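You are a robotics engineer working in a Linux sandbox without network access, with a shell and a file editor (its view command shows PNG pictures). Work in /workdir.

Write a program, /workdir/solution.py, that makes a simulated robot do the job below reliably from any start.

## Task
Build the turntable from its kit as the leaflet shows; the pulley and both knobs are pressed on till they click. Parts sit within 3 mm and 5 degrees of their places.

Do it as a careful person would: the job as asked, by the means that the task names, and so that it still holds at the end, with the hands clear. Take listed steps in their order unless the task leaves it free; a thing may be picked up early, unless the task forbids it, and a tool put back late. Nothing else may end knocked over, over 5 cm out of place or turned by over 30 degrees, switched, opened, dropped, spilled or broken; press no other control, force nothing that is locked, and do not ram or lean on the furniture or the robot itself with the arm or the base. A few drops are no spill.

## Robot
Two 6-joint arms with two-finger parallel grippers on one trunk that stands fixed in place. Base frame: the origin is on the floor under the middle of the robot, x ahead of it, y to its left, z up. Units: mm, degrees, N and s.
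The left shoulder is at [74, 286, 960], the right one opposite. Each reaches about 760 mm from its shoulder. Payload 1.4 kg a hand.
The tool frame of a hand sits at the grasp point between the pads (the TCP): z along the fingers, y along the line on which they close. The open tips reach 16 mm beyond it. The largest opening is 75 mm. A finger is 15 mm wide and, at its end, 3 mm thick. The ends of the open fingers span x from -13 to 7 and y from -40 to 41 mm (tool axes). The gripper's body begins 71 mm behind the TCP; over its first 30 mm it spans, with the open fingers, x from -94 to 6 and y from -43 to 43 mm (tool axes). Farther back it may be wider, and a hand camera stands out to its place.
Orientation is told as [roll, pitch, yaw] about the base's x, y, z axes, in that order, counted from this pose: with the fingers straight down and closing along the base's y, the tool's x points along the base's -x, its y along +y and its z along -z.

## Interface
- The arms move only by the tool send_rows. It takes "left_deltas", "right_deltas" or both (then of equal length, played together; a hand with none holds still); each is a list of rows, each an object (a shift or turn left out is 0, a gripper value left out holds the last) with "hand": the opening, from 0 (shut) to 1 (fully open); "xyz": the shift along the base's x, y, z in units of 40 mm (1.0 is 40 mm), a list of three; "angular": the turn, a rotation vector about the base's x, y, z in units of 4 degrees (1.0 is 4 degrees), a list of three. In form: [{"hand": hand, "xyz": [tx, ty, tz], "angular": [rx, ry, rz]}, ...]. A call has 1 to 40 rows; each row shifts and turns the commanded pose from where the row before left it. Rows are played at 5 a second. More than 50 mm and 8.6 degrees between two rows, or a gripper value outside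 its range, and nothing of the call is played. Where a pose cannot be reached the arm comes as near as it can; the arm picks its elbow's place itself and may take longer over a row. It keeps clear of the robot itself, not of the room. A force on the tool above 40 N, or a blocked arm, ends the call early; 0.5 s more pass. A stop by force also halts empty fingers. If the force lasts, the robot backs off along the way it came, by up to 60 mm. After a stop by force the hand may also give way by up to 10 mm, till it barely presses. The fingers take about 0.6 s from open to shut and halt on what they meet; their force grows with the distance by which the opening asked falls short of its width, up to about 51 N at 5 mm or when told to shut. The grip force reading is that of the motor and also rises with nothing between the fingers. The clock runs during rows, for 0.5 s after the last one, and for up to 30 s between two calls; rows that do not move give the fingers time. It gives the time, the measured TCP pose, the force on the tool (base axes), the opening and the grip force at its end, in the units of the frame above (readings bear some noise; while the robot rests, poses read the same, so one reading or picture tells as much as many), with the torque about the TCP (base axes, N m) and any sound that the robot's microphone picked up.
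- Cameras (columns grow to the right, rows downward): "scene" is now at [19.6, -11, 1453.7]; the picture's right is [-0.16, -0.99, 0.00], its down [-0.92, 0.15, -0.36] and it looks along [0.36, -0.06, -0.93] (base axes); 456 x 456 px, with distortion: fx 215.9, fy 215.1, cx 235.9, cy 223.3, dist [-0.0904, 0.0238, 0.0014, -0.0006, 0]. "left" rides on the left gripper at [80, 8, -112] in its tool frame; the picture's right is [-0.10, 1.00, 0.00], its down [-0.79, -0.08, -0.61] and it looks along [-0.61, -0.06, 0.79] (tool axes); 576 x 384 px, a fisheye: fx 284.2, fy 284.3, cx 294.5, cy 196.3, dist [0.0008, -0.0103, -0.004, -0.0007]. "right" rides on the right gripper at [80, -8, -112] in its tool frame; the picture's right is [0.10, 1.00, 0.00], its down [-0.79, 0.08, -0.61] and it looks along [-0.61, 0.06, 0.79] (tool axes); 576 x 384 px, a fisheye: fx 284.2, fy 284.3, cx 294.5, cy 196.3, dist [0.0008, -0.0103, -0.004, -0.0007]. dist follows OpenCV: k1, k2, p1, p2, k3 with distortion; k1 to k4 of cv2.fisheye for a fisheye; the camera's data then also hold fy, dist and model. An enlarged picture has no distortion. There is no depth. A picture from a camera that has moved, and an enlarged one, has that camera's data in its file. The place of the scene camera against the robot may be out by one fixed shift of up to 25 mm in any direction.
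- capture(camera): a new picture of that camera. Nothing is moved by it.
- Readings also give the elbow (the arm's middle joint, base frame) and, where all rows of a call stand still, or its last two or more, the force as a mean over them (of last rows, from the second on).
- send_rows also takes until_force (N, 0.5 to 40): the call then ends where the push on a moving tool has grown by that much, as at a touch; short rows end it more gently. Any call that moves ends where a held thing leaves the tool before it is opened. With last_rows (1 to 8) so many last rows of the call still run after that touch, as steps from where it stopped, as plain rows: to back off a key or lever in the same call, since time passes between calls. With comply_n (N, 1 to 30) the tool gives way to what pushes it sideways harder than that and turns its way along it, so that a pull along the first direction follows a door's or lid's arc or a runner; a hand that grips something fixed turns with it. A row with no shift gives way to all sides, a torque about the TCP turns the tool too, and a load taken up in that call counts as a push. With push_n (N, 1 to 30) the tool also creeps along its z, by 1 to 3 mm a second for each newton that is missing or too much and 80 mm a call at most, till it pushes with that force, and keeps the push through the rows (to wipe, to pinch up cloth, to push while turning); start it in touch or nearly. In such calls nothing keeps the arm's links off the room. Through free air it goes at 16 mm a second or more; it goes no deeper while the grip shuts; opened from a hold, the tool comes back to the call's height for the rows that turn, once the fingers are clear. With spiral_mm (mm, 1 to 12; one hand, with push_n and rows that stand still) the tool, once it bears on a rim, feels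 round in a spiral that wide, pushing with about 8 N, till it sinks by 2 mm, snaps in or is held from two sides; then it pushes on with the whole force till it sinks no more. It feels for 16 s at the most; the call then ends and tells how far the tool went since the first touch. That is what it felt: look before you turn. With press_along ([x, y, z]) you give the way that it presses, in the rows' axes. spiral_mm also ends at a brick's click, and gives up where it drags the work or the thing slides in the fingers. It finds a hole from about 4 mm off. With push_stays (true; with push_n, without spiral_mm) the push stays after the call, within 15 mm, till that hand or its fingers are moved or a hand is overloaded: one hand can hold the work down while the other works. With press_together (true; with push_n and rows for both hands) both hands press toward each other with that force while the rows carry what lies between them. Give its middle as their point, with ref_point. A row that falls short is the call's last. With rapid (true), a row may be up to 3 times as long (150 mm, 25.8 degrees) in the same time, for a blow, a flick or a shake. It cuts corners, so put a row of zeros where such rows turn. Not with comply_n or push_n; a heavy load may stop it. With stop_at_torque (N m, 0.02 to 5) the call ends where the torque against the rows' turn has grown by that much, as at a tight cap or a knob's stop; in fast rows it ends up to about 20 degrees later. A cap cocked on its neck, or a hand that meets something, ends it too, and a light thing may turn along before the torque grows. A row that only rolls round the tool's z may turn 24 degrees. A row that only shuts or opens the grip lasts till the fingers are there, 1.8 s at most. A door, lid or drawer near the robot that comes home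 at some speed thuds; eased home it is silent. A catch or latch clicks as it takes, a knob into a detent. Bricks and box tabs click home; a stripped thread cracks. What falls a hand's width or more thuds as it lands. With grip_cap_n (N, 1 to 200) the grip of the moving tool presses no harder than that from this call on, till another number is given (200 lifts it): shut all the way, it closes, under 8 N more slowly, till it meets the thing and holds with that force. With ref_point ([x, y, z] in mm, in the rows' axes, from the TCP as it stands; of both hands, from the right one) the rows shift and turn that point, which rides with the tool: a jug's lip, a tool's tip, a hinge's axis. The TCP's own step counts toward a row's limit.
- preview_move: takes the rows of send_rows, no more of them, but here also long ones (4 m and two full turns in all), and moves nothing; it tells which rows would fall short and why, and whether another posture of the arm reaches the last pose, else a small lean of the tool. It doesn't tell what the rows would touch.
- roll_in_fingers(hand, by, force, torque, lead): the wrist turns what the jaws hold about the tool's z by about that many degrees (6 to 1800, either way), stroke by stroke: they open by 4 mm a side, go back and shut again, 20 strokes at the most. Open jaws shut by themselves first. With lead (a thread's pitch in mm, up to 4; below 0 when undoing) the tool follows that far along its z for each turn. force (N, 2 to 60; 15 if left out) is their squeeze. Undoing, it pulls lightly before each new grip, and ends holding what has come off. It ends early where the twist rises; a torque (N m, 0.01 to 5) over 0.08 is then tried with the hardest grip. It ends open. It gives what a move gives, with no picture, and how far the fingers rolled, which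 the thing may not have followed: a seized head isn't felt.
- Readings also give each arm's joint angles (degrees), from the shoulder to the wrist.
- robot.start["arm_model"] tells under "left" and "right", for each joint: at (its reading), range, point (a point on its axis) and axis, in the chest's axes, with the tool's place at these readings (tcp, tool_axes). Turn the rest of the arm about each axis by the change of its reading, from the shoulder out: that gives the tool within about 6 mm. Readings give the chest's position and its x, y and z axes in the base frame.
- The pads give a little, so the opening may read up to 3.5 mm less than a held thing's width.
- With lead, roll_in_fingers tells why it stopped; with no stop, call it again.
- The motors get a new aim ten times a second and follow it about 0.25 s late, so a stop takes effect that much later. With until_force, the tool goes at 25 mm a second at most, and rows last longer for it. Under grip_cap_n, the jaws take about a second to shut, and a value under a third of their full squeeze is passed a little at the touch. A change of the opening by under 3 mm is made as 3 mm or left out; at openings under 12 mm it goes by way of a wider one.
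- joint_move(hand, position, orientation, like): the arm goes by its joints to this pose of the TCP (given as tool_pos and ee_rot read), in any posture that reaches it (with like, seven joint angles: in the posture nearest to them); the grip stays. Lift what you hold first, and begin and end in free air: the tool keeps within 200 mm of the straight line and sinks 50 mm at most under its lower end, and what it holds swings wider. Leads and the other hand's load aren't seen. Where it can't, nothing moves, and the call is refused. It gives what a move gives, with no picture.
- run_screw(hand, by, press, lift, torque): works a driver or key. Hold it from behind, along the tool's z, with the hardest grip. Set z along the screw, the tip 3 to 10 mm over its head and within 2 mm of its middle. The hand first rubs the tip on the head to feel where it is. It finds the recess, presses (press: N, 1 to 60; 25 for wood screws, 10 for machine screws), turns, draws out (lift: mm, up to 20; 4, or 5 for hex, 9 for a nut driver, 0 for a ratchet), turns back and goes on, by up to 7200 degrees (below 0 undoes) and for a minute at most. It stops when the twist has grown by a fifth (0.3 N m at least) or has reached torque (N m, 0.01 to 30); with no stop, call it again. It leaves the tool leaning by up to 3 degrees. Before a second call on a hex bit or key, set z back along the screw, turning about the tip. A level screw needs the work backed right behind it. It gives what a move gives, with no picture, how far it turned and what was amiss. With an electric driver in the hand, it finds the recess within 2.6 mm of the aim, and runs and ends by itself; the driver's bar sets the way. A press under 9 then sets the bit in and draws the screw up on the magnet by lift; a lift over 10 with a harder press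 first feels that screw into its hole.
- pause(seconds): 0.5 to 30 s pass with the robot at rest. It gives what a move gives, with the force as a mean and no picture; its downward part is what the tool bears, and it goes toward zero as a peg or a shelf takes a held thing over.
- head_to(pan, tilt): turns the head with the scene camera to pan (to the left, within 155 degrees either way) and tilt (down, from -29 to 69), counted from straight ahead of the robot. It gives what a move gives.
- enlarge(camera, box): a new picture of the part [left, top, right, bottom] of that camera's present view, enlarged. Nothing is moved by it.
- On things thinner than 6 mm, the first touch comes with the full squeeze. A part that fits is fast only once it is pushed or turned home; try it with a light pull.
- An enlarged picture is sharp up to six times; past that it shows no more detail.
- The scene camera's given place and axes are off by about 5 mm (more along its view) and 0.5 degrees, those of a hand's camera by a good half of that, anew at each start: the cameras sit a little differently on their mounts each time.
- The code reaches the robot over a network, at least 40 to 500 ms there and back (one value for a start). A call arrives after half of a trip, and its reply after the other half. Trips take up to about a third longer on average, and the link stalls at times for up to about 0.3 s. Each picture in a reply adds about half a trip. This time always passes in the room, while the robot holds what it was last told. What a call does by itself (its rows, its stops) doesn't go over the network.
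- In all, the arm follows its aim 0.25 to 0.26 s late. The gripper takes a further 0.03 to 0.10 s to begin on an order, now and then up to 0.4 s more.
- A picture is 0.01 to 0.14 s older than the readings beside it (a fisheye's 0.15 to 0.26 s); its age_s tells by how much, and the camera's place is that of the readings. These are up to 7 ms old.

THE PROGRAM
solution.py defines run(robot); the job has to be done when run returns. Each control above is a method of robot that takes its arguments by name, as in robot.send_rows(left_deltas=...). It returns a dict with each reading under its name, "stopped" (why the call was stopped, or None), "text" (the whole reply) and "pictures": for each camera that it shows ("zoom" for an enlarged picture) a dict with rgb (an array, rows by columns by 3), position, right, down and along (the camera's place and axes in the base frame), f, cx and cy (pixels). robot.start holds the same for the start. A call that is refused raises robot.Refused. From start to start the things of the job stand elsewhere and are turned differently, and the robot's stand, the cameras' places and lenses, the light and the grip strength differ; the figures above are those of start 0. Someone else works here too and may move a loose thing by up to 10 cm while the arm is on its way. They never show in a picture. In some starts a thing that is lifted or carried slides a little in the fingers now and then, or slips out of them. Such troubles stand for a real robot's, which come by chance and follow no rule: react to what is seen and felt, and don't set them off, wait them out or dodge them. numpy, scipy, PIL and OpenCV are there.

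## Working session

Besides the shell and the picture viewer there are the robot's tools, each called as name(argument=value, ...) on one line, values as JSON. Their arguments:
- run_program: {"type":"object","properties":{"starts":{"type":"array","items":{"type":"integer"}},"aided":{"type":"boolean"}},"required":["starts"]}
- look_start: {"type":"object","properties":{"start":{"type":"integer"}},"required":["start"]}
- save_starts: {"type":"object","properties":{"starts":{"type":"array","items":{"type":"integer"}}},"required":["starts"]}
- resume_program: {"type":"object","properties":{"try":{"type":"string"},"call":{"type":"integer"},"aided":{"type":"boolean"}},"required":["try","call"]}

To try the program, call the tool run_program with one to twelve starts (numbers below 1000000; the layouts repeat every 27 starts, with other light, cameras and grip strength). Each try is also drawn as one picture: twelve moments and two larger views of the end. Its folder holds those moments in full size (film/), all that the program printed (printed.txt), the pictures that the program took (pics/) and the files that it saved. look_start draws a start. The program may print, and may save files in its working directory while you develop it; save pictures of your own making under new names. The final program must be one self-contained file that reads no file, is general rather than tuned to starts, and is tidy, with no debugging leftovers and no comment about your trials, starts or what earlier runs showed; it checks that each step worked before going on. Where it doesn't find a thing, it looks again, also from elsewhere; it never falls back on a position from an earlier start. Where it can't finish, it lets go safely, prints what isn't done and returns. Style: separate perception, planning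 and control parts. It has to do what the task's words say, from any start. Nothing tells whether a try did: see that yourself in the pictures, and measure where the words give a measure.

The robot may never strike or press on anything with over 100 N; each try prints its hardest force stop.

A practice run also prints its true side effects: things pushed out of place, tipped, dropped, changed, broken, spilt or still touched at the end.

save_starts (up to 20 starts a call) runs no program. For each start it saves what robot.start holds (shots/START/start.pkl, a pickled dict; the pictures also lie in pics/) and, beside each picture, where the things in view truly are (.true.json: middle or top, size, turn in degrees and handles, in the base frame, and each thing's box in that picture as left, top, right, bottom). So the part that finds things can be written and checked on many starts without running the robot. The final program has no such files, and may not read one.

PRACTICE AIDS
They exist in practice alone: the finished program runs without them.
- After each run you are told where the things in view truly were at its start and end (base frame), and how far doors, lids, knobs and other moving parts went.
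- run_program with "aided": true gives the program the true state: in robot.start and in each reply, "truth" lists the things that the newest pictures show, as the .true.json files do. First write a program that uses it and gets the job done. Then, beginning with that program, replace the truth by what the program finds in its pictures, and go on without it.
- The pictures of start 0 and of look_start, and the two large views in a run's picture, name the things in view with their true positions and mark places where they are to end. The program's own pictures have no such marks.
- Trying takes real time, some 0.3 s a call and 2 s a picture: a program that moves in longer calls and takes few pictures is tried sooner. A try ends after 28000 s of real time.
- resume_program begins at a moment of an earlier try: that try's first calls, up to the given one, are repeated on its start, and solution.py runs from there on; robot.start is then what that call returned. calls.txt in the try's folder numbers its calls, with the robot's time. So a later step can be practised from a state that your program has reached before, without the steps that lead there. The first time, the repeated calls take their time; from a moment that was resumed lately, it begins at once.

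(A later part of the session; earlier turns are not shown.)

```bash
cd /workdir && wc -l src/*.py && cat src/i_plan.py
```

```text
   124 src/a_geometry.py
   120 src/b_camera.py
   196 src/c_shapes.py
   128 src/d_kit.py
   186 src/e_fit.py
   208 src/f_arm.py
   318 src/g_find.py
   340 src/h_eyes.py
   394 src/i_plan.py
   144 src/j_control.py
   266 src/k_hand.py
   194 src/l_job.py
     4 src/z_run.py
  2622 total


# ============================================================================
# Planning: grips, routes and paths
# ============================================================================

# Where the pads may sit on a part: its width there, the place, the span of the gripped faces, the heights of the
# pads, the bearings of the hand, and a cost. The tone arm's hub turns in the fingers unless taken by its flats.
Hold = namedtuple("Hold", "width place span heights bearings cost", defaults=[[0], 0])
HOLDS = {
    "bearing": [Hold(32, (0, 0), (18, 30), (24, 27, 28.5, 30))],
    "motor": [Hold(32, (0, 0), (0, 30), (16, 24, 27, 28.5, 30))],
    "spindle": [Hold(7, (0, 0), (25, 64), (36, 44, 52, 58))],
    "pulley": [Hold(16, (0, 0), (0, 17), (9, 11, 13))],
    "knob": [Hold(24, (0, 0), (0, 16), (9, 11, 13))],
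    "idler": [Hold(32, (0, 0), (0, 11), (6, 9, 10, 11.5))],
    "platter": [Hold(12, (x, 0), (0, 14), (10, 12), (0, 180), 0.04 * x) for x in (28, 38, 50)],
    "mat": [Hold(38, (0, 0), (3, 15), (12.5, 14, 15))],
    "rest": [Hold(14, (0, 0), (18, 56), (38, 50)), Hold(22, (0, 0), (18, 68), (38, 50, 60), [90])],
    "pillar": [Hold(28, (0, 0), (18, 52), (23, 31, 39, 47)), Hold(16, (0, 0), (0, 16), [10])],
    "tone arm": [Hold(24, (0, 0), (0, 18), (10, 12.5, 17), (68, 112, 248, 292)),
                 Hold(24, (0, 0), (0, 18), (12.5, 17), (52, 90, 128, 232, 270, 308), 6),
                 Hold(9, (0, -42), (0, 18), (9.5, 11.5), (90, 270), 3)],
    "weight": [Hold(30, (0, 0), (8, 26), (18, 20, 22)), Hold(48, (0, 0), (0, 8), [5])],
    "ring": [Hold(26, (0, 0), (0, 14), (8, 10, 12))],
}
PINCH = np.array([0.0, 0.0, 9.5])       # the middle of the pads, in the hand's frame
OPENING, LEAST_OPENING = 10.0, 7.0      # beyond a part's width
RIGHTS_ITSELF = {"knob": 30, "ring": 30, "idler": 30, "weight": 30, "pulley": 20, "motor": 18, "bearing": 10}
STOP_COST = 6.0
AWKWARD = 25.0                          # the cost of a pick from which on the usual grips are tweaked
TWEAK = np.array([1, 1.5, 1, 4, 12, 4])     # shifts and turns of a grip that each count as a flaw of one
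WORST_FLAW = 20.0
LAX = 0.4                               # the share of the usual room that will do where there is little choice
LIFT = 25.0
HOVER = 12.0
STRAY, CLEARANCE = 0.35, 18.0           # how far a hand may get off its path: as a share of its way, and at most
ABOVE_PARTS = 105.0                     # the height at which an empty hand passes over any loose part

Grips = namedtuple("Grips", "poses widths costs")
Leg = namedtuple("Leg", "cost side part grip width pinched flaw")


@cache
def grips_for(kind):
    """Poses of the hand in a part's frame. Thin parts that lie are taken with the very tips."""
    pitches = list(range(-70, 76, 5))
    if SHAPES[kind].radius < 60 and kind not in TWO_SIDED:
        pitches += [sign * pitch for sign in (1, -1) for pitch in (*range(80, 180, 10), 125, 135, 145)]
    grips = []
    for width, place, (low, high), heights, bearings, penalty in HOLDS[kind]:
        for height, bearing, pitch in product(heights, bearings, pitches):
            rotation = turn(Z, bearing) @ turn(Y, -pitch) @ FINGERS_DOWN
            for inset in (0, 3) if width <= 16 and kind not in SYMMETRY and 30 <= abs(pitch) <= 150 else (0,):
                point = np.array([*place, height if abs(pitch) <= 90 else low + high - height], float)
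                point -= inset * np.sign(pitch) * turn(Z, bearing)[:, 0]
                cost = penalty + 0.3 * max(0, height + 6 - high) + 0.02 * height + 0.3 * inset
                grips.append((pose(rotation, point - rotation @ PINCH), width, cost))
    return Grips(*(np.array(column, float) for column in zip(*grips)))


@cache
def equal_turns(step):
    return np.array([pose(turn(Z, yaw)) for yaw in range(0, 360, step)])


def hand_balls(hands, gaps):
    local = HAND_BALLS + np.multiply.outer(np.multiply.outer(gaps, HAND_SIDES / 2), Y)
    return local @ np.swapaxes(hands[..., :3, :3], -1, -2) + hands[..., None, :3, 3]


def distances(centres, reach, obstacles):
    """For each solid of the obstacles, the balls that come within their reach of it, and how near."""
    rows, balls = (index.ravel() for index in np.indices(centres.shape[:2]))
    centres = centres.reshape(-1, 3)
    for thing in obstacles:
        skin, near = apply(thing.pose, thing.shape.skin), np.arange(len(centres))
        for axis in (2, 1, 0):
            low, high = skin[:, axis].min(), skin[:, axis].max()
            near = near[np.abs(centres[near, axis] - (low + high) / 2) < (high - low) / 2 + reach[balls[near]]]
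        local = apply(inverse(thing.pose), centres[near])
        for solid in thing.shape.solids if len(near) else ():
            yield rows[near], balls[near], solid.distance(local)


def crowding(hands, gaps, obstacles, strict=1.0):
    """The cost of hand poses for coming near things; the farther from the tips, the more room is wanted."""
    margins = 1.4 + 0.04 * np.linalg.norm(HAND_BALLS - (0, 0, 15), axis=1)
    total = np.zeros(len(hands))
    for rows, balls, distance in distances(hand_balls(hands, gaps), HAND_RADII + 4 * margins, obstacles):
        room = np.full(len(hands), np.inf)
        np.minimum.at(room, rows, (distance - HAND_RADII[balls]) / margins[balls])
        cost = 8 * np.exp(-1.8 * np.maximum(room, -3)) + 60 * np.maximum(0.9 * strict - room, 0)
        total += np.where(room > 0.3 * strict, cost, np.inf)
    return total


def straining(model, hands, stroke, strict=1.0):
    """The cost of hand poses, and of rising from them, for coming near the end of the arm's reach."""
    posture, spare = model.posture_for(hands)
    risen, spare_risen = model.posture_for(shifted(hands, stroke * Z))
    spare = np.minimum(spare, spare_risen)
    within = np.flatnonzero(spare > 0)
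    spare[within[model.balks_at(posture[within]) | model.balks_at(risen[within])]] = 0
    cost = 8 * np.exp(-np.abs(spare) / 2.8) + 8 * np.maximum(4 * strict - spare, 0) + (posture[..., 5] / 180) ** 2
    return np.where(spare > 1.5 * strict, cost, np.inf)


def turning(places, grips, hands):
    """For each place of a part, hand and grip, a measure from 0 to 1 of how far that hand has to turn."""
    changes = [np.abs(places[:, None] @ grips - hand)[..., :3, :3].max((-1, -2)) for hand in hands.values()]
    return np.minimum(1, 3 * np.stack(changes, 1)) ** 2


def opening_for(hand, width, obstacles, most):
    """The widest opening for which there is room."""
    gaps = np.linspace(min(width + most, FULL_GAP), width + LEAST_OPENING, 8)
    costs = np.minimum(crowding(np.array([hand] * len(gaps)), gaps, obstacles, 0), 99)
    return gaps[np.argmax(costs <= min(costs[-1], 50) + 0.25)] if costs[-1] < 99 else gaps[-1]


class Router:
    """Plans how a part gets to its seat: by which hand and grip, and by way of which stops on the board.

    Tables of costs run over places of the part, hands, grips and the turns that leave the part the same.
    """

    def __init__(self, kind, goal, stroke, models, obstacles, failed=()):
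        self.kind, self.stroke, self.models, self.obstacles, self.failed = kind, stroke, models, obstacles, failed
        self.shape, self.grips = SHAPES[kind], grips_for(kind)
        self.turns = equal_turns(SYMMETRY.get(kind, 10))
        self.goals = goal @ equal_turns(15)[:6 if kind == "platter" else 1]
        self.goal_costs = np.minimum(np.arange(len(self.goals)), 1) * 4.0
        self.stops = []         # batches of places, their turns, and the cost of going on from each
        self.breadth = 0
        self.onward = self._cheapest(self._table(self.goals, self.turns, self.grips, stroke), self.goal_costs)

    def first_leg(self, part, hands, inertia):
        """How to pick the part up where it is; the inertia is the cost of turning a hand from how it is now."""
        places = np.array([part.pose] + [upended(part).pose] * (self.kind in TWO_SIDED))
        table = self._table(places, self.turns, self.grips, LIFT)
        awkward = table.min() > AWKWARD
        if awkward:
            table = self._table(places, self.turns, self.grips, LIFT, -6)
        while self._worth_more_stops((table + self.onward[..., None]).min()) and np.isfinite(table.min()):
            self._add_stops()
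        grip, step = np.indices(table.shape[2:]).reshape(2, -1)
        poses, tweaks = self.turns[step] @ self.grips.poses[grip], np.zeros((len(grip), 6))
        totals = table.reshape(*table.shape[:2], -1) + self.onward[:, grip] + inertia * turning(places, poses, hands)
        rng = np.random.default_rng(0)
        for strict in (-6, -3, -1, LAX, LAX, LAX) if awkward and np.isfinite(totals.min()) else ():
            parents = np.repeat(np.argsort(totals.min((0, 1)))[:80], 25)
            grip, step = grip[parents], step[parents]
            tweaks = tweaks[parents] + rng.normal(size=(len(parents), 6)) * rng.uniform(size=(len(parents), 1))
            poses = self.turns[step] @ self.grips.poses[grip] @ [twist(tweak * TWEAK, PINCH) for tweak in tweaks]
            totals = self._tweaked_table(places, poses, grip, (tweaks ** 2).sum(1), strict)
            totals += self.onward[:, grip] + inertia * turning(places, poses, hands)
        place, side, best = np.unravel_index(totals.argmin(), totals.shape)
        pinched = apply(self.turns[step[best]] @ self.grips.poses[grip[best]], PINCH)
        return Leg(totals.min(), list(self.models)[side], places[place], poses[best], self.grips.widths[grip[best]],
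                   pinched, norm(tweaks[best]) ** 2)

    def next_place(self, side, held, width, flaw):
        """Where to take a part that is held so: its pose there, or None, and whether that is its seat.

        The more flawed the grip, the rather it goes to a stop, to be gripped anew.
        """
        grip = Grips(inverse(held)[None], np.array([width]), np.zeros(1))
        while True:
            best = (np.inf, None, False)
            for places, turns, onward in [(self.goals, self.turns, self.goal_costs + 2 * flaw - 4)] + self.stops:
                if self.kind not in SYMMETRY:
                    turns = turns @ pose(turn(Z, 90 - np.degrees(np.arctan2(held[1, 1], held[1, 0]))))
                seat = places is self.goals
                table = self._table(places, turns, grip, self.stroke if seat else LIFT, LAX)
                totals = table[:, list(self.models).index(side), 0] + onward[:, None]
                if totals.min(initial=np.inf) < best[0]:
                    place, step = np.unravel_index(totals.argmin(), totals.shape)
                    best = (totals.min(), places[place] @ turns[step], seat)
            if not self._worth_more_stops(best[0]):
                return best[1:]
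            self._add_stops()

    def _worth_more_stops(self, cost):
        return cost > 10 + 12 * self.breadth and self.breadth < 2

    def _table(self, places, turns, grips, stroke, strict=1.0):
        hands = places[:, None, None] @ turns[None, None] @ grips.poses[None, :, None]
        shape = hands.shape[:3]
        hands, grip = hands.reshape(-1, 4, 4), np.indices(shape)[1].ravel()
        costs = np.full((len(self.models), len(hands)), np.inf)
        level = np.flatnonzero((hands[:, 2, 2] < -0.2) & (np.abs(hands[:, 2, 1]) < 0.65))
        for some in np.array_split(level, 1 + len(level) // 4000):
            costs[:, some] = [straining(model, hands[some], stroke, max(strict, LAX)) for model in self.models.values()]
            some = some[np.isfinite(costs[:, some]).any(0)]
            lean = np.degrees(np.arccos(np.minimum(-hands[some, 2, 2], 1)))
            widths = grips.widths[grip[some]]
            room = np.maximum(crowding(hands[some], widths + OPENING, self.obstacles, strict),
                              crowding(hands[some], widths, [t for t in self.obstacles if t is not TABLE], strict))
            costs[:, some] += room + (lean / 35) ** 2 + grips.costs[grip[some]] / 2
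        if grips is self.grips:
            costs += self._grip_costs[:, grip] / 2
        return costs.reshape(-1, *shape).swapaxes(0, 1)

    def _tweaked_table(self, places, poses, grip, flaws, strict):
        """The costs of poses that are tweaks of these usual grips, with the fingers barely open."""
        gaps = self.grips.widths[grip] + LEAST_OPENING
        costs = self.grips.costs[grip] + np.where(flaws < WORST_FLAW, flaws, np.inf)
        table = self._table(places, np.eye(4)[None], Grips(poses, gaps - OPENING, costs), LIFT, strict)[..., 0]
        return table + self._grip_costs[:, grip] / 2 + crowding(poses, gaps, [Thing(self.shape, np.eye(4))], LAX)

    @cached_property
    def _grip_costs(self):
        """For each hand, the cost of coming near the part itself, and of gripping it in a way that has failed."""
        room = crowding(self.grips.poses, self.grips.widths + OPENING, [Thing(self.shape, np.eye(4))])
        costs = np.array([room] * len(self.models))
        for count, leg in enumerate(self.failed, 1):
            unlike = np.linalg.norm(self.grips.poses[:, 2, :3] - leg.grip[2, :3], axis=1)
            costs[list(self.models).index(leg.side)] += count * (1 + 3 * np.exp(-(unlike / 0.3) ** 2))
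        return costs

    @staticmethod
    def _cheapest(table, onward):
        return (table.min(-1) + onward[:, None, None]).min(0, initial=np.inf)

    def _add_stops(self):
        """Also think of setting the part down on the way: upright at first, then leaning or lying too."""
        self.breadth += 1
        spots = lattice(25 - BOARD_HALF, BOARD_HALF - 25, 41.2).reshape(-1, 3)
        batches = []
        for rotation, turns, penalty, falls_upright in self._attitudes():
            places = shifted(np.array([resting(self.shape, rotation)] * len(spots)), spots)
            if not falls_upright:
                free = self._free(places)
            table = self._table(places[free], turns, self.grips, LIFT).min(-1, keepdims=True)
            batches.append((places[free], turns, penalty, table, batches[0][3] if falls_upright else table))
        for _ in range(4):
            self.stops = [(places, turns, STOP_COST + penalty + (leaving[..., 0] + self.onward).min((1, 2)))
                          for places, turns, penalty, _, leaving in batches]
            for batch, stop in zip(batches, self.stops):
                self.onward = np.minimum(self.onward, self._cheapest(batch[3], stop[2]))

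    def _attitudes(self):
        """Ways to set the part down: its rotation, equal turns, a penalty, and whether it then falls upright."""
        if self.kind in SYMMETRY:
            yaws = range(0, SYMMETRY[self.kind], 30)
            ways = [(turn(Z, yaw), self.turns, 0, False) for yaw in yaws]
        else:
            ways = [(np.eye(3), equal_turns(20), 3 * (self.kind == "spindle"), False)]
        if self.breadth > 1 and self.shape.radius < 60:
            headings = [turn(Z, yaw) for yaw in range(0, 360, 30)]
            leans = [share * RIGHTS_ITSELF[self.kind] for share in (0.5, 1) if self.kind in RIGHTS_ITSELF]
            ways += [(heading @ turn(Y, lean), equal_turns(180), 1 + k, True)
                     for k, lean in enumerate(leans) for heading in headings]
            if self.kind != "idler":
                lying = turn(Y, LYING_TILT.get(self.kind, 90))
                ways += [(heading @ lying, equal_turns(180), 2, False) for heading in headings]
        return ways

    def _free(self, places):
        """Which places leave room round the part, well within the board."""
        hulls = self.shape.hull @ places[0, :3, :3].T + places[:, None, :3, 3]
        free = (np.abs(hulls[..., :2]) < BOARD_HALF - 6).all((1, 2))
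        others = [thing for thing in self.obstacles if thing is not TABLE]
        for rows, _, distance in distances(hulls, np.full(hulls.shape[1], 14), others):
            free[rows[distance < 14]] = False
        return free


def eased(count):
    return (1 - np.cos(np.pi * np.arange(1, count + 1) / count)) / 2


def straight(start, goal, pace=30.0):
    """Hand poses along a straight line, one for each row."""
    rows = max(norm((goal - start)[:3, 3]) / pace, angle_of(goal @ inverse(start)) / 7)
    return [between(start, goal, share) for share in eased(int(1.6 * rows) + 1)]


def swing(model, start, goal, pace=40.0):
    """Hand poses along which the joints turn evenly."""
    a, b = (model.posture_for(hand)[0] for hand in (start, goal))
    probe = model.hand_at(np.linspace(a, b, 11))
    rows = 10 * max(max(norm((q - p)[:3, 3]) / pace, angle_of(q @ inverse(p)) / 7.5) for p, q in zip(probe, probe[1:]))
    return list(model.hand_at(a + np.outer(eased(int(1.6 * rows) + 1), b - a)))


def raised(model, hand, rise):
    """The hand's pose that much higher, and drawn in as far as the arm's reach demands."""
    out = unit((hand[:3, 3] - model.root) * (1, 1, 0))
    shifts = np.outer(sorted(range(-200, 100, 4), key=abs), out) + rise * Z
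    spare = model.posture_for(shifted(np.array([hand] * len(shifts)), shifts))[1]
    return shifted(hand, shifts[np.argmax(np.minimum(spare, np.clip(model.posture_for(hand)[1], 2, 4) - 0.01))])


class Pathfinder:
    """Plans ways that keep a hand, open so wide, and the points of its load clear of the obstacles."""

    def __init__(self, model, gap, load, obstacles):
        self.model, self.gap, self.load, self.obstacles = model, gap, load, obstacles
        self.radii = np.concatenate([HAND_RADII, np.zeros(len(load))])

    def across(self, start, goal):
        """The hand's poses on the lowest way up and across to a pose from which it can go down to the goal."""
        model = self.model
        far = norm((goal - start)[:2, 3]) > 50
        lowest = max(start[2, 3], goal[2, 3], ABOVE_PARTS if far and not len(self.load) else 0)
        best = (np.inf, None)
        for tucked, rise in product((False, True), range(0, 211, 15)):
            marks = [raised(model, hand, lowest + rise - hand[2, 3]) for hand in (start, goal)]
            if tucked:
                marks[1:1] = [drawn_in(model, hand) for hand in marks]
            path = straight(start, marks[0])
            for a, b in zip(marks, marks[1:]):
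                path += swing(model, a, b)
            hands = model.hand_at(model.posture_for(np.array([start] + path + straight(marks[-1], goal)))[0])
            lack = self._lack(hands, len(path))
            if lack < 0.7 * best[0]:
                best = (lack, list(hands[1:len(path) + 1]))
                Pathfinder.lack = self.lacks.max(); Pathfinder.info = (tucked, rise, self.centres[np.unravel_index(self.lacks.argmax(), self.lacks.shape)])  # DEV
            if lack < 1:
                break
        return best[1]

    def next_stop(self, hand, top, goal, daring):
        """How far a hand that is now at a pose may go from the top toward the goal without a new look."""
        hands = np.array([between(top, goal, share) for share in np.linspace(0, 1, 30)])
        way = np.linalg.norm((hands - hand)[:, :3, 3], axis=1) + 2 * angle_of(goal @ inverse(hand))
        tight = np.flatnonzero(self._room(self._centres(hands)).min(1) + daring < np.minimum(STRAY * way, CLEARANCE))
        return hands[max(tight[0] - 1, 0)] if len(tight) else goal

    def _lack(self, hands, top):
        """How badly a path lacks room. Little is needed right over its start, and from its top on over its end."""
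        centres = np.repeat(self._centres(hands), 2, 0)
        centres = (centres[1:] + centres[:-1]) / 2
        aside, short = (np.linalg.norm((centres - centres[k])[..., :2], axis=-1) for k in (0, -1))
        aside[2 * top + 1:] = np.minimum(aside, short)[2 * top + 1:]
        lacks = (np.minimum(0.5 * aside - 1, CLEARANCE) - self._room(centres)) * (aside > 1)
        self.lacks, self.centres = lacks, centres  # DEV
        return (lacks.max(1, initial=0) ** 3).sum()

    def _centres(self, hands):
        return np.concatenate([hand_balls(hands, self.gap), [apply(hand, self.load) for hand in hands]], 1)

    def _room(self, centres):
        room = np.full(centres.shape[:2], CLEARANCE)
        for rows, balls, distance in distances(centres, self.radii + CLEARANCE, self.obstacles):
            room[rows, balls] = np.minimum(room[rows, balls], distance - self.radii[balls])
        return room


def drawn_in(model, hand):
    """An easy pose with the fingers down, at the bearing and the height of the given one."""
    bearing = turn(Z, model.posture_for(hand)[0][0])
    return pose(bearing @ FINGERS_DOWN, (*(model.root + 380 * bearing[:, 0])[:2], hand[2, 3]))


def vantage(model, mount, part, grip, bench):
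    """The lowest pose over a grip from which the hand's camera has a good view of the part."""
    goal = part.pose @ grip
    hands = [raised(model, goal, max(35, part.top + 30 - goal[2, 3]) + more) for more in range(0, 76, 15)]
    hidden = np.array([bench.hidden_share(part, (hand @ mount)[:3, 3]) for hand in hands])
    return hands[np.argmax(hidden < hidden.min() + 0.35)]


def spots_to_search(bench, eye, radius):
    """The middles of patches that cover the table, first those that are hidden from the eye or in doubt."""
    spots = lattice(*TABLE_AREA, 12, 6).reshape(-1, 3)
    spots[bench.plinth.distance(spots + 20 * Z) < 0, 2] += DECK_Z
    things, guesses = [thing for thing in bench.things()[1:] if thing is not bench.leaflet], bench.guesses()
    clear = np.min([thing.distance(spots + 3 * Z) for thing in things if thing not in guesses], 0) > 7
    spots = spots[clear & ~bench.leaflet.hides(eye, spots, 0)]
    weights = 0.02 + np.any([thing.hides(eye, spots, 3) for thing in things], 0)
    for thing in bench.refuted + [guess for guess in guesses if guess.merit < CONVINCING]:
        weights += np.linalg.norm(spots - thing.middle, axis=1) < 25
    near = np.linalg.norm((spots[:, None] - spots[::3])[..., :2], axis=-1) < radius
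    while (weights @ near).max() > 0.6:
        patch = near[:, (weights @ near).argmax()]
        yield (spots[patch & (weights > 0)].min(0) + spots[patch & (weights > 0)].max(0)) / 2
        weights[patch] = 0


def lookout(model, mount, spot, obstacles):
    """The cost and the pose of a hand high up whose camera looks steeply down on a spot, past the fingers."""
    low, high = JOINT_LIMITS.T * (0.6, 0.9, 1, 0.9, 0.4, 0.9) + np.outer((18, -10), np.arange(6) == 2)
    hands = model.hand_at(np.random.default_rng(0).uniform(low, high, (150000, 6)))
    hands = hands[(np.abs(hands[:, 2, 3] - 190) < 50) & (hands[:, 2, 2] < -0.6)]
    cameras = hands @ mount
    sights = spot - cameras[:, :3, 3]
    aimed = (unit(sights) * (cameras[:, :3, :3] @ turn(X, 20)[:, 2])).sum(1)
    costs = 400 * (1 - aimed) + 12 * unit(sights)[:, 2] + np.abs(np.linalg.norm(sights, axis=1) - 330) / 40
    best = np.argsort(costs)[:300]
    costs = costs[best] + 5 * crowding(hands[best], np.full(len(best), FULL_GAP), obstacles, 3)
    return costs.min(), hands[best[costs.argmin()]]
```

```bash
cd /workdir && cat src/k_hand.py
```

```text
# ============================================================================
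# Control: what a hand can do
# ============================================================================

OFF_AXIS = 4.0      # a part that is seen this far off the axis of its seat isn't on it


class Hand:
    """An arm with its camera."""

    PARKED = np.array([55.0, 5, 96, 79, 0, 55])

    def __init__(self, robot, side, bench):
        self.robot, self.bench, self.arm = robot, bench, Arm(robot, side)
        self.camera = HandCamera(robot, self.arm, bench)
        self.model = self.arm.model
        self.outward = np.sign(ARM_ROOTS[side][1])
        self.calibrated = False
        self.picked = None      # the hand's pose at its last grip, and the level on which the part then rested

    def travel(self, goal, gap=None):
        """Go to a pose. Where room gets short on the way down, stop and see where the hand truly is."""
        arm = self.arm
        load = apply(arm.held, arm.part.shape.hull) if arm.part else np.zeros((0, 3))
        finder = Pathfinder(self.model, min(arm.gap, gap or FULL_GAP), load, self.bench.obstacles(arm.part))
        path = finder.across(arm.hand, goal)
        for daring in range(2, 12):
            stop = finder.next_stop(arm.hand, path[-1], goal, daring)
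            arm.follow(path + straight(path[-1], stop, 20), gap if stop is goal or not gap else finder.gap)
            if stop is goal:
                break
            path = [stop]
            self.locate()
        if norm((arm.hand - goal)[:3, 3]) > 15:
            raise Setback(f"the {arm.side} hand didn't get where it was to go")

    def locate(self):
        """See where the hand truly is. Where that fails, the arm has to be tied to the board anew."""
        if self.camera.locate() < LOCATED and self.calibrated and self.camera.locate(12000, 6) < LOCATED:
            self.calibrated = False
            raise Setback(f"the {self.arm.side} camera has lost the board")

    def park(self):
        """Take the arm aside, out of the scene camera's view and the other arm's way."""
        goal = self.model.hand_at(self.PARKED * (self.outward, 1, 1, 1, 1, self.outward))
        if norm((self.arm.hand - goal)[:3, 3]) < 20:
            return
        if self.bench.trunk:
            self.travel(goal)
        else:
            self.arm.follow(swing(self.model, self.arm.hand, goal))

    def withdraw(self):
        """Get the hand clear of whatever it is at."""
        arm = self.arm
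        if not arm.part and arm.gap < 10:
            arm.let_go(arm.gap + 14)
        bottom = arm.part.bottom if arm.part else arm.hand[2, 3] - 17
        if bottom < ABOVE_PARTS:
            arm.rise_to(arm.hand[2, 3] + min(ABOVE_PARTS - bottom, 55))

    def calibrate(self):
        """Learn the camera's and the arm's errors from high over the board."""
        for bearing in (-20, 0, -35):
            self.model.forget()
            scores = []
            for doubt, lean, roll, reach in ((4, 14, 0, 430), (1, 22, 50, 440), (0, 18, -50, 400)):
                heading = turn(Z, self.outward * (bearing + roll / 4))
                rotation = heading @ turn(Y, -lean) @ turn(Z, -self.outward * roll) @ FINGERS_DOWN
                self.travel(pose(rotation, (*(self.model.root + reach * heading[:, 0])[:2], 170)), FULL_GAP)
                if doubt:
                    self.camera.calibrate(doubt)
                scores.append(self.camera.locate(12000))
            self.calibrated = min(scores) > 0.33
            if self.calibrated:
                return
        raise Setback(f"the {self.arm.side} camera can't make out the board")

    def approach(self, part, leg):
        """Go over a part and look at it closely; returns whether it is there."""
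        self.travel(vantage(self.model, self.camera.mount, part, leg.grip, self.bench), self._opening(part, leg))
        self.locate()
        return self.camera.inspect(part)

    def pick(self, part, leg):
        arm = self.arm
        self.travel(shifted(part.pose @ leg.grip, HOVER * Z), self._opening(part, leg))
        for step in range(6):
            self.locate()
            if not (self.camera.track(part) or self.camera.is_hidden(part)):
                raise Setback(f"the {part.name} is no longer where it was")
            if step == 5 or norm((part.pose @ leg.grip - arm.hand)[:3, 3]) < 1.1 + 0.15 * step:
                break
            arm.go(part.pose @ leg.grip, 6)
        arm.grip(part, leg.pinched, leg.width)
        self.picked = arm.hand, part.bottom
        arm.go(shifted(arm.hand, LIFT * Z), 8)
        self._check_load()

    def former_place(self):
        """Where the held part can be put back, however it has shifted: the hand goes as it did to pick it."""
        hand, level = self.picked
        part = Thing(self.arm.part.shape, hand @ self.arm.held)
        return shifted(part.pose, max(level - part.bottom, 0) * Z)

    def carry(self, where):
        self.travel(where @ inverse(self.arm.held))
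        self._look_at_load()

    def set_down(self, where):
        """Lower the held part onto the board and let go of it; returns whether it is then seen there."""
        arm, part = self.arm, self.arm.part
        arm.go(shifted(where, 3 * Z) @ inverse(arm.held), 5)
        self._look_at_load()
        for excess in (1.5, 3.5):
            if self._lower(where, where[2, 3] - excess) < where[2, 3] + 0.8:
                break
        self.release(part)
        self.locate()
        part.seen_from = self.camera.wide.eye
        return self.camera.inspect(part)

    def set_down_here(self):
        """Lower the held part onto whatever is below it, and let go of it."""
        arm, height = self.arm, np.inf
        while arm.hand[2, 3] < height - 2:
            height = arm.hand[2, 3]
            arm.go(shifted(arm.hand, -7 * Z), 4, touching=True)
        self.release(arm.part)

    def release(self, part):
        arm = self.arm
        arm.ease_off()
        arm.let_go(opening_for(arm.hand, arm.width, self.bench.obstacles(part), 16))
        arm.rise_to(part.top + 26)

    def insert(self, seat, where, beyond):
        """Try to bring the held part into its seat, turned as given; where that fails, it is lifted off again.

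        It is aimed that far beyond where the camera sees the seat.
        """
        arm, part = self.arm, self.arm.part
        self.robot.clicked = False
        home = self.camera.find_seat(seat)
        if home is None:
            raise Setback("the plinth is no longer where it was")
        away = unit((home[:3, 3] - self.camera.wide.eye) * (1, 1, 0))
        home = shifted(home @ inverse(self.bench.place_of(seat)) @ where, beyond * away)
        above = shifted(home, (seat.entry - seat.home + 2.5) * Z)
        if (self._line_up(above) and self._engage(seat, home) and self._slide_home(seat, home)) or self.robot.clicked:
            return True
        arm.ease_off()
        arm.go(shifted(arm.hand, max(seat.entry + 8 - part.bottom, 5) * Z), 5, touching=True)
        return False

    def check_fit(self, part, where, leeway):
        """Whether a part that was let go is seen to sit as given; None if that can't be told."""
        scores = []
        for _ in range(2):
            part.pose = where
            self.locate()
            score, found = self.camera.measure_fitted(part)
            if score > 0.5:
                part.pose, miss = found.pose, (found.pose - where)[:3, 3]
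                return norm(miss[:2]) < 5 and miss[2] < leeway and angle_of(part.pose @ inverse(where)) < 4.5
            scores.append(score)
            self.arm.rise_to(self.arm.hand[2, 3] + 35)
        return None if max(scores) > 0.25 else False

    def _opening(self, part, leg):
        return opening_for(part.pose @ leg.grip, leg.width, self.bench.obstacles(part), 28)

    def _look_at_load(self):
        self.locate()
        return self.camera.measure_held()

    def _check_load(self):
        if not (self._look_at_load() or self._look_at_load()):
            raise Setback(f"the {self.arm.part.name} can't be made out in the fingers")

    def _line_up(self, where):
        """Bring the held part to a pose; returns whether it got near that without shifting in the fingers."""
        arm, held = self.arm, self.arm.held
        for step in range(4):
            arm.go(where @ inverse(arm.held), 5)
            self._check_load()
            miss, turned = norm(self._miss(where)), angle_of(arm.part.pose @ inverse(where))
            if arm.has_slid(held) or (miss < 0.8 + 0.2 * step and turned < 1):
                break
        return miss < 3 and turned < 3 and not arm.has_slid(held)

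    def _miss(self, where):
        return (self.arm.part.pose - where)[:3, 3] * (1, 1, 0)

    def _lower(self, where, height, stir=0.0, look=True):
        """Aim the held part at a pose, but with its foot at the height; returns the height that it gets to."""
        arm = self.arm
        arm.go(shifted(where, (height - where[2, 3]) * Z) @ inverse(arm.held), 3, stir, touching=True)
        if look:
            self._look_at_load()
        return arm.part.pose[2, 3]

    def _engage(self, seat, home):
        """Get the part onto its pin or into its hole. Where it meets the rim, it is slid along that."""
        arm, offset = self.arm, np.zeros(3)
        host_is_firm = seat.host != "tone arm"
        for stir in (0, 0, 0, 1.5, 2, 2.5) if host_is_firm else (0, 0):
            held, aim = arm.held, min(arm.part.pose[2, 3], seat.entry) - 5.5
            height = self._lower(shifted(home, offset), aim, stir)
            if height < seat.entry - (4 if height < aim + 3.2 else 6):
                return norm(self._miss(home)) < OFF_AXIS
            if norm(self._miss(home)) > 6 or norm((arm.held - held)[:3, 3]) > 2:
                break
            offset -= host_is_firm * self._miss(home)
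        return False

    def _slide_home(self, seat, home):
        """Lower the part till it stops, and press it on from there; returns whether it is home."""
        part, shy = self.arm.part, home
        if seat.passes:
            shy = shifted(home, 2 * unit((home - self.bench.fitted[seat.passes].pose)[:3, 3] * (1, 1, 0)))
        if seat.kind == "tone arm":
            self._enter_fork(home)
        heights = np.linspace(part.pose[2, 3], seat.home - 4.5, int((part.pose[2, 3] - seat.home) / 9) + 3)
        for aim in heights[1:]:
            if self._lower(shy, aim, look=False) > aim + 4 or self.robot.clicked:
                break
        for force in (4, 8, 12, 15, None):
            self._look_at_load()
            rest = part.pose[2, 3] - seat.home
            astray = norm(self._miss(home)) > 1.5 * OFF_AXIS or angle_of(part.pose @ inverse(home)) > 4.5
            if self.robot.clicked or astray:
                break
            if rest < (5 if seat.clicks else 0.8 + 0.09 * (force or 20)):
                return not seat.clicks or self._click(home) or self._holds_fast(seat, home)
            if force:
                self._press(shifted(shy, max(rest - 5, 0) * Z), force, 1.5)
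        return self.robot.clicked

    def _enter_fork(self, home):
        """Swing the tone arm a little to and fro on its pillar, so that its tube drops between the rest's prongs."""
        heights, angles = np.linspace(FORK_DEPTH, FORK_DEPTH - 5, 21), 1.8 * np.sin(np.linspace(0, 4 * np.pi, 21))
        path = [home @ pose(turn(Z, angle), height * Z) for height, angle in zip(heights, angles)]
        self.arm.follow([where @ inverse(self.arm.held) for where in path], touching=True)

    def _press(self, where, force, stir=0.0):
        self.arm.go(self.model.pushing(where @ inverse(self.arm.held), where[:3, 3], force), 5, stir, touching=True)

    def _click(self, home):
        """Press harder and harder; returns whether the part was heard to click."""
        for force in range(6, 32, 4):
            if self.robot.clicked or self.arm.stopped or self.arm.force[2] > 26:
                break
            self._press(home, force)
        return self.robot.clicked

    def _holds_fast(self, seat, home):
        """Whether the held part stays home under a light pull; a click can go unheard."""
        hand = home @ inverse(self.arm.held)
        self.arm.go(hand, 6, touching=True)
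        self.arm.go(shifted(hand, 9 * Z), 3, touching=True)
        fast = self.camera.height_over(seat) < 2.2
        self.arm.go(hand, 3, touching=True)
        return fast
```

```bash
cd /workdir && cat src/l_job.py src/j_control.py src/z_run.py
```

```text
# ============================================================================
# The job
# ============================================================================

MISHAPS = (Setback, ValueError, IndexError, cv2.error)      # a senseless picture can also upset the arithmetic


class Builder:
    """Builds the turntable step by step, as the leaflet shows."""

    TRIES = 14          # for each part, counting stops on the way
    SEARCH_RADIUS = 85

    def __init__(self, robot):
        self.robot, self.bench = Link(robot), Bench()
        self.scene = SceneCamera(self.robot, self.bench)
        self.hands = {side: Hand(self.robot, side, self.bench) for side in ARM_ROOTS}
        self.router = None
        self.in_doubt = True    # whether things may have moved unseen
        self.failed = []        # the legs that didn't work for the part in hand

    def build(self):
        """Fit the parts in their order, as far as that works, and get the hands clear."""
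        for seat in BUILD_ORDER:
            if not self.fit(seat):
                break
            print(f"{seat.label}: fitted")
        for _ in range(3):
            try:
                self.clear_hands()
                break
            except MISHAPS as setback:
                print(setback)
        left = [seat.label for seat in BUILD_ORDER if seat.label not in self.bench.fitted]
        print("Not done: " + ", ".join(left) if left else "The turntable is built.")

    def fit(self, seat):
        spots, self.bench.refuted, self.failed = self.spots(), [], []
        for _ in range(self.TRIES):
            try:
                if self.in_doubt or not self.loose(seat):
                    self.take_stock()
                    self.in_doubt = False
                if not (self.loose(seat) or self.search(seat, spots)):
                    print(f"{seat.label}: can't be found")
                    break
                if self.deliver(seat, *self.take(seat)):
                    return True
            except MISHAPS as setback:
                print(f"{seat.label}: {setback}")
                self.in_doubt = True
        return False

    def loose(self, seat):
        return [part for part in self.bench.loose if part.name == seat.kind]

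    def use(self, side):
        """That hand, with the other one out of its way."""
        for other in set(self.hands) - {side}:
            self.hands[other].park()
        return self.hands[side]

    def clear_hands(self):
        """Put down what is held, and take both arms aside."""
        for hand in self.hands.values():
            if hand.arm.part:
                self.put_down(hand)
            if self.bench.trunk:
                hand.withdraw()
            hand.park()

    def put_down(self, hand):
        """Set the held part down at a stop, else where it came from, else where it is."""
        arm = hand.arm
        for where in (self.router.next_place(arm.side, arm.held, arm.width, np.inf)[0], hand.former_place()):
            if arm.holds_well and where is not None:
                try:
                    hand.withdraw()
                    hand.carry(shifted(where, HOVER * Z))
                    hand.set_down(where)
                except MISHAPS as setback:
                    print(setback)
        if arm.part:
            hand.set_down_here()

    def take_stock(self):
        """Look over the whole table; where needed, also tie the arms to what is seen."""
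        self.clear_hands()
        if not any(self.scene.survey(pan) for pan in (0, 12, -12)):
            raise Setback("the plinth can't be found")
        if not self.bench.trunk:
            self.bench.trunk = Thing(TRUNK, self.scene.base @ pose(None, self.robot.start["chest position"]), "trunk")
        adrift = {side: hand for side, hand in self.hands.items() if not hand.calibrated}
        for hand in adrift.values():
            hand.model.base = self.scene.base
        for side, hand in adrift.items():
            self.use(side).calibrate()
            self.bench.trunk.pose[:2, 3] += (hand.model.root - apply(self.bench.trunk.pose, ARM_ROOTS[side]))[:2] / 2

    def spots(self):
        """Places to look at, and the merit asked of a find: twice over the table, then with an open mind."""
        for least in (VERY_LIKELY, LIKELY):
            yield from ((spot, least) for spot in spots_to_search(self.bench, self.scene.eye, self.SEARCH_RADIUS))
            self.bench.refuted = []

    def search(self, seat, spots):
        """Look at one spot after the other with the hands' cameras; returns whether a part for the seat turned up."""
        last_seen = [(part.middle * (1, 1, 0), LIKELY) for part in self.bench.lost if part.name == seat.kind]
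        for spot, least in chain(last_seen, spots):
            ways = {side: lookout(hand.model, hand.camera.mount, spot, self.bench.obstacles())
                    for side, hand in self.hands.items()}
            side = min(ways, key=lambda name: ways[name][0])
            if np.isfinite(ways[side][0]):
                hand = self.use(side)
                hand.travel(ways[side][1])
                hand.camera.locate(4000)
                hand.camera.search(spot, self.SEARCH_RADIUS, least)
            if self.loose(seat):
                return True
        return False

    def take(self, seat):
        """Pick up the part that is easiest to bring to the seat; returns the hand that holds it, and its leg."""
        models = {side: hand.model for side, hand in self.hands.items()}
        routers = {part: Router(seat.kind, self.bench.place_of(seat), seat.entry - seat.home + HOVER, models,
                                self.bench.obstacles(part), self.failed) for part in self.loose(seat)}

        def plan(choices, inertia):
            hands = {side: each.arm.hand for side, each in self.hands.items()}
            ways = [(choice, routers[choice].first_leg(choice, hands, inertia)) for choice in choices]
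            choice, way = min(ways, key=lambda entry: entry[1].cost)
            if np.isinf(way.cost):
                self.bench.refute(choice)
                raise Setback(f"the {choice.name} can't be gripped where it seems to be")
            choice.pose = way.part
            return choice, way

        part, leg = plan(routers, 0.6)
        self.router = routers[part]
        try:
            for inertia in (1.5, 5, 15):
                hand = self.use(leg.side)
                if not hand.approach(part, leg):
                    self.bench.refute(part)
                    raise Setback(f"the {part.name} isn't where it was seen")
                leg = plan([part], inertia)[1]
                if hand.arm.side == leg.side and angle_of(leg.part @ leg.grip @ inverse(hand.arm.hand)) < 25:
                    break
            self.use(leg.side).pick(part, leg)
        except Setback:
            if part in self.bench.loose:
                self.failed.append(leg)
            raise
        return self.hands[leg.side], leg

    def deliver(self, seat, hand, leg):
        """Take the held part to its seat or to a stop on the way; returns whether it is fitted."""
        arm, part = hand.arm, hand.arm.part
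        for beyond in (0, 1.3, 0, 2.6, -1.5):
            held = arm.held
            where, at_seat = self.router.next_place(arm.side, held, arm.width, leg.flaw)
            where = hand.former_place() if where is None else where
            hand.carry(shifted(where, (HOVER + at_seat * (seat.entry - seat.home)) * Z))
            if arm.has_slid(held):
                continue
            if not at_seat:
                if not hand.set_down(where):
                    raise Setback(f"the {part.name} isn't where it was set down")
                return False
            try:
                if hand.insert(seat, where, beyond):
                    return self.accept(seat, hand, part, where)
            except Slip as slip:
                print(f"{seat.label}: {slip}")
                return self.accept(seat, hand, part, where)
        self.failed.append(leg)
        raise Setback(f"the {seat.label} doesn't go home")

    def accept(self, seat, hand, part, where):
        """Let go of a part at its seat and look at it; returns whether it is fitted."""
        brought_home = hand.arm.holds_well
        hand.release(part)
        sits = hand.check_fit(part, where, 5 if brought_home else 2.5)
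        if seat.clicks:
            sits, self.in_doubt = brought_home or self.robot.clicked, not self.robot.clicked
        if not (brought_home if sits is None else sits):
            print(f"{seat.label}: doesn't sit right")
            return False
        part.pose = where
        self.bench.loose.remove(part)
        self.bench.fitted[seat.label] = part
        return True


# ============================================================================
# Control: the link to the robot, and one arm
# ============================================================================

ROW_SHIFT, ROW_TURN = 40.0, 4.0
EMPTY_GAP = 2.5
STILL = {"xyz": [0.0] * 3, "angular": [0.0] * 3}


class Setback(Exception):
    """A step didn't work out; it may be tried again after a new look."""


class Slip(Setback):
    """The held part has left the fingers, or hangs in them by a thinner end."""


class Link:
    """The robot's controls. It listens for clicks, and makes a setback of a refusal."""

    def __init__(self, robot):
        self.robot, self.start, self.clicked = robot, robot.start, False

    def __getattr__(self, control):
        def call(**arguments):
            try:
                reply = getattr(self.robot, control)(**arguments)
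            except self.robot.Refused as refusal:
                raise Setback(f"{control} was refused: {refusal}") from None
            self.clicked |= any(sound in str(reply.get("heard")) for sound in ("snap", "click"))
            return reply
        return call


class Arm:
    """Moves one hand to poses in the world, and keeps track of what it holds."""

    def __init__(self, robot, side):
        self.robot, self.side = robot, side
        self.model = ArmModel(robot.start["chest position"], side)
        self.part = self.width = None
        self.held = self.gripped = None     # the part's pose in the hand: now, and when it was gripped
        self._note(robot.start)
        self.aim = self.read        # the reading at which the arm would come to rest in free air

    @property
    def posture(self):
        return self.model.kinematics.posture(self.read)

    @property
    def hand(self):
        return self.model.hand_at(self.posture)

    @property
    def holds_well(self):
        return self.part is not None and self.gap > max(self.width - 5.5, EMPTY_GAP)

    def has_slid(self, held):
        """Whether the part now sits in the fingers otherwise than that."""
        return norm(apply(self.held @ inverse(held), PINCH) - PINCH) > 3 or angle_of(self.held @ inverse(held)) > 4

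    def follow(self, path, gap=None, touching=False):
        """Go through hand poses as far as they are within reach; the fingers narrow before, or widen after."""
        rows, last, postures = [], self.aim, self.model.posture_for(np.array(path))[0]
        reached = np.linalg.norm((self.model.hand_at(postures) - path)[:, :3, 3], axis=1) < 5
        for aim in self.model.kinematics.tool(postures)[np.logical_and.accumulate(reached)]:
            shift, spin = (aim - last)[:3, 3], np.degrees(turn_vector(aim[:3, :3] @ last[:3, :3].T))
            count = int(max(norm(shift) / 48, norm(spin) / 8.4)) + 1
            row = {"xyz": (shift / ROW_SHIFT / count).tolist(), "angular": (spin / ROW_TURN / count).tolist()}
            rows += [row] * count
            last = aim
        if gap is not None and abs(gap - self.gap) > 3:
            rows.insert(0 if gap < self.gap else len(rows), {**STILL, "hand": float(gap / FULL_GAP)})
        if self._play(rows + [STILL]) and not touching:
            self.aim = between(self.aim, self.read, 0.4 if norm((self.aim - self.read)[:3, 3]) < 8 else 0.9)
        if self.stopped and not touching:
            raise Setback(f"the {self.side} hand ran into something")

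    def go(self, goal, pace=30.0, stir=0.0, **options):
        """Go straight to a pose, and there once round a level circle with the radius of the stir."""
        start = self.model.hand_at(self.model.kinematics.posture(self.aim))
        circle = [shifted(goal, stir * turn(Z, angle)[:, 0]) for angle in range(0, 361, 45) if stir]
        self.follow(straight(start, goal, pace)[:-1] + circle + [goal], **options)

    def rise_to(self, height):
        """Go straight up at first, and then as the arm's reach allows."""
        start = self.hand
        clear = shifted(start, 20 * Z)
        if self.model.posture_for(clear)[1] <= 0:
            clear = raised(self.model, start, 20)
        top = raised(self.model, clear, max(height - clear[2, 3], 5))
        self.follow(straight(start, clear, 10) + straight(clear, top, 20))

    def ease_off(self):
        self.go(self.hand, 6, touching=True)

    def grip(self, part, pinched, width):
        """Shut the fingers on a part, which brings its pinched point midway between them."""
        self._play([{**STILL, "hand": 0.0}, STILL, STILL])
        if not width - 4.5 < self.gap < width + 2.5:
            self.let_go(max(self.gap, width) + OPENING)
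            raise Setback(f"the fingers didn't close on the {part.name}")
        held = inverse(self.hand) @ part.pose
        self.held = self.gripped = shifted(held, -apply(held, pinched)[1] * Y)
        self.part, self.width = part, width

    def let_go(self, gap):
        self.part = None
        self._play([{**STILL, "hand": float(min(gap / FULL_GAP, 1))}, STILL, STILL])

    def _play(self, rows):
        """Send rows and keep track of the aim; returns whether all of them were played."""
        for first in range(0, len(rows), 40):
            some, force, held_well = rows[first:first + 40], self.force, self.holds_well
            reply = self.robot.send_rows(**{f"{self.side}_deltas": some})
            self._note(reply)
            short = re.search(r"out of reach.*?row (\d+)", reply["text"])
            for row in some[:int(short[1])] if short else some:
                motion = np.concatenate([ROW_SHIFT * np.array(row["xyz"]), ROW_TURN * np.array(row["angular"])])
                self.aim = twist(motion, self.aim[:3, 3]) @ self.aim
            way = sum(ROW_SHIFT * norm(row["xyz"]) + 3 * ROW_TURN * norm(row["angular"]) for row in some)
            self.model.travel(way, norm(self.force - force))
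            if self.stopped:
                self._note({**self.robot.pause(seconds=1), "stopped": self.stopped})
                self.aim = self.read
            if self.part and self.gap <= EMPTY_GAP:
                name, self.part = self.part.name, None
                raise Slip(f"the {name} slipped out of the fingers")
            if held_well and not self.holds_well:
                raise Slip(f"the {self.part.name} slid down in the fingers")
            if self.stopped or short:
                return False
        return True

    def _note(self, reply):
        turned = Rotation.from_euler("xyz", reply[f"{self.side}_ee_rot"], degrees=True).as_matrix()
        self.read = pose(turned @ FINGERS_DOWN, reply[f"{self.side}_tool_pos"])
        self.gap = float(reply[f"{self.side}_finger_gap"])
        self.force = np.array(reply[f"{self.side}_wrist_force"], float)
        self.stopped = reply.get("stopped")
        if self.part:
            self.part.pose = self.hand @ self.held


def run(robot):
    Builder(robot).build()
```

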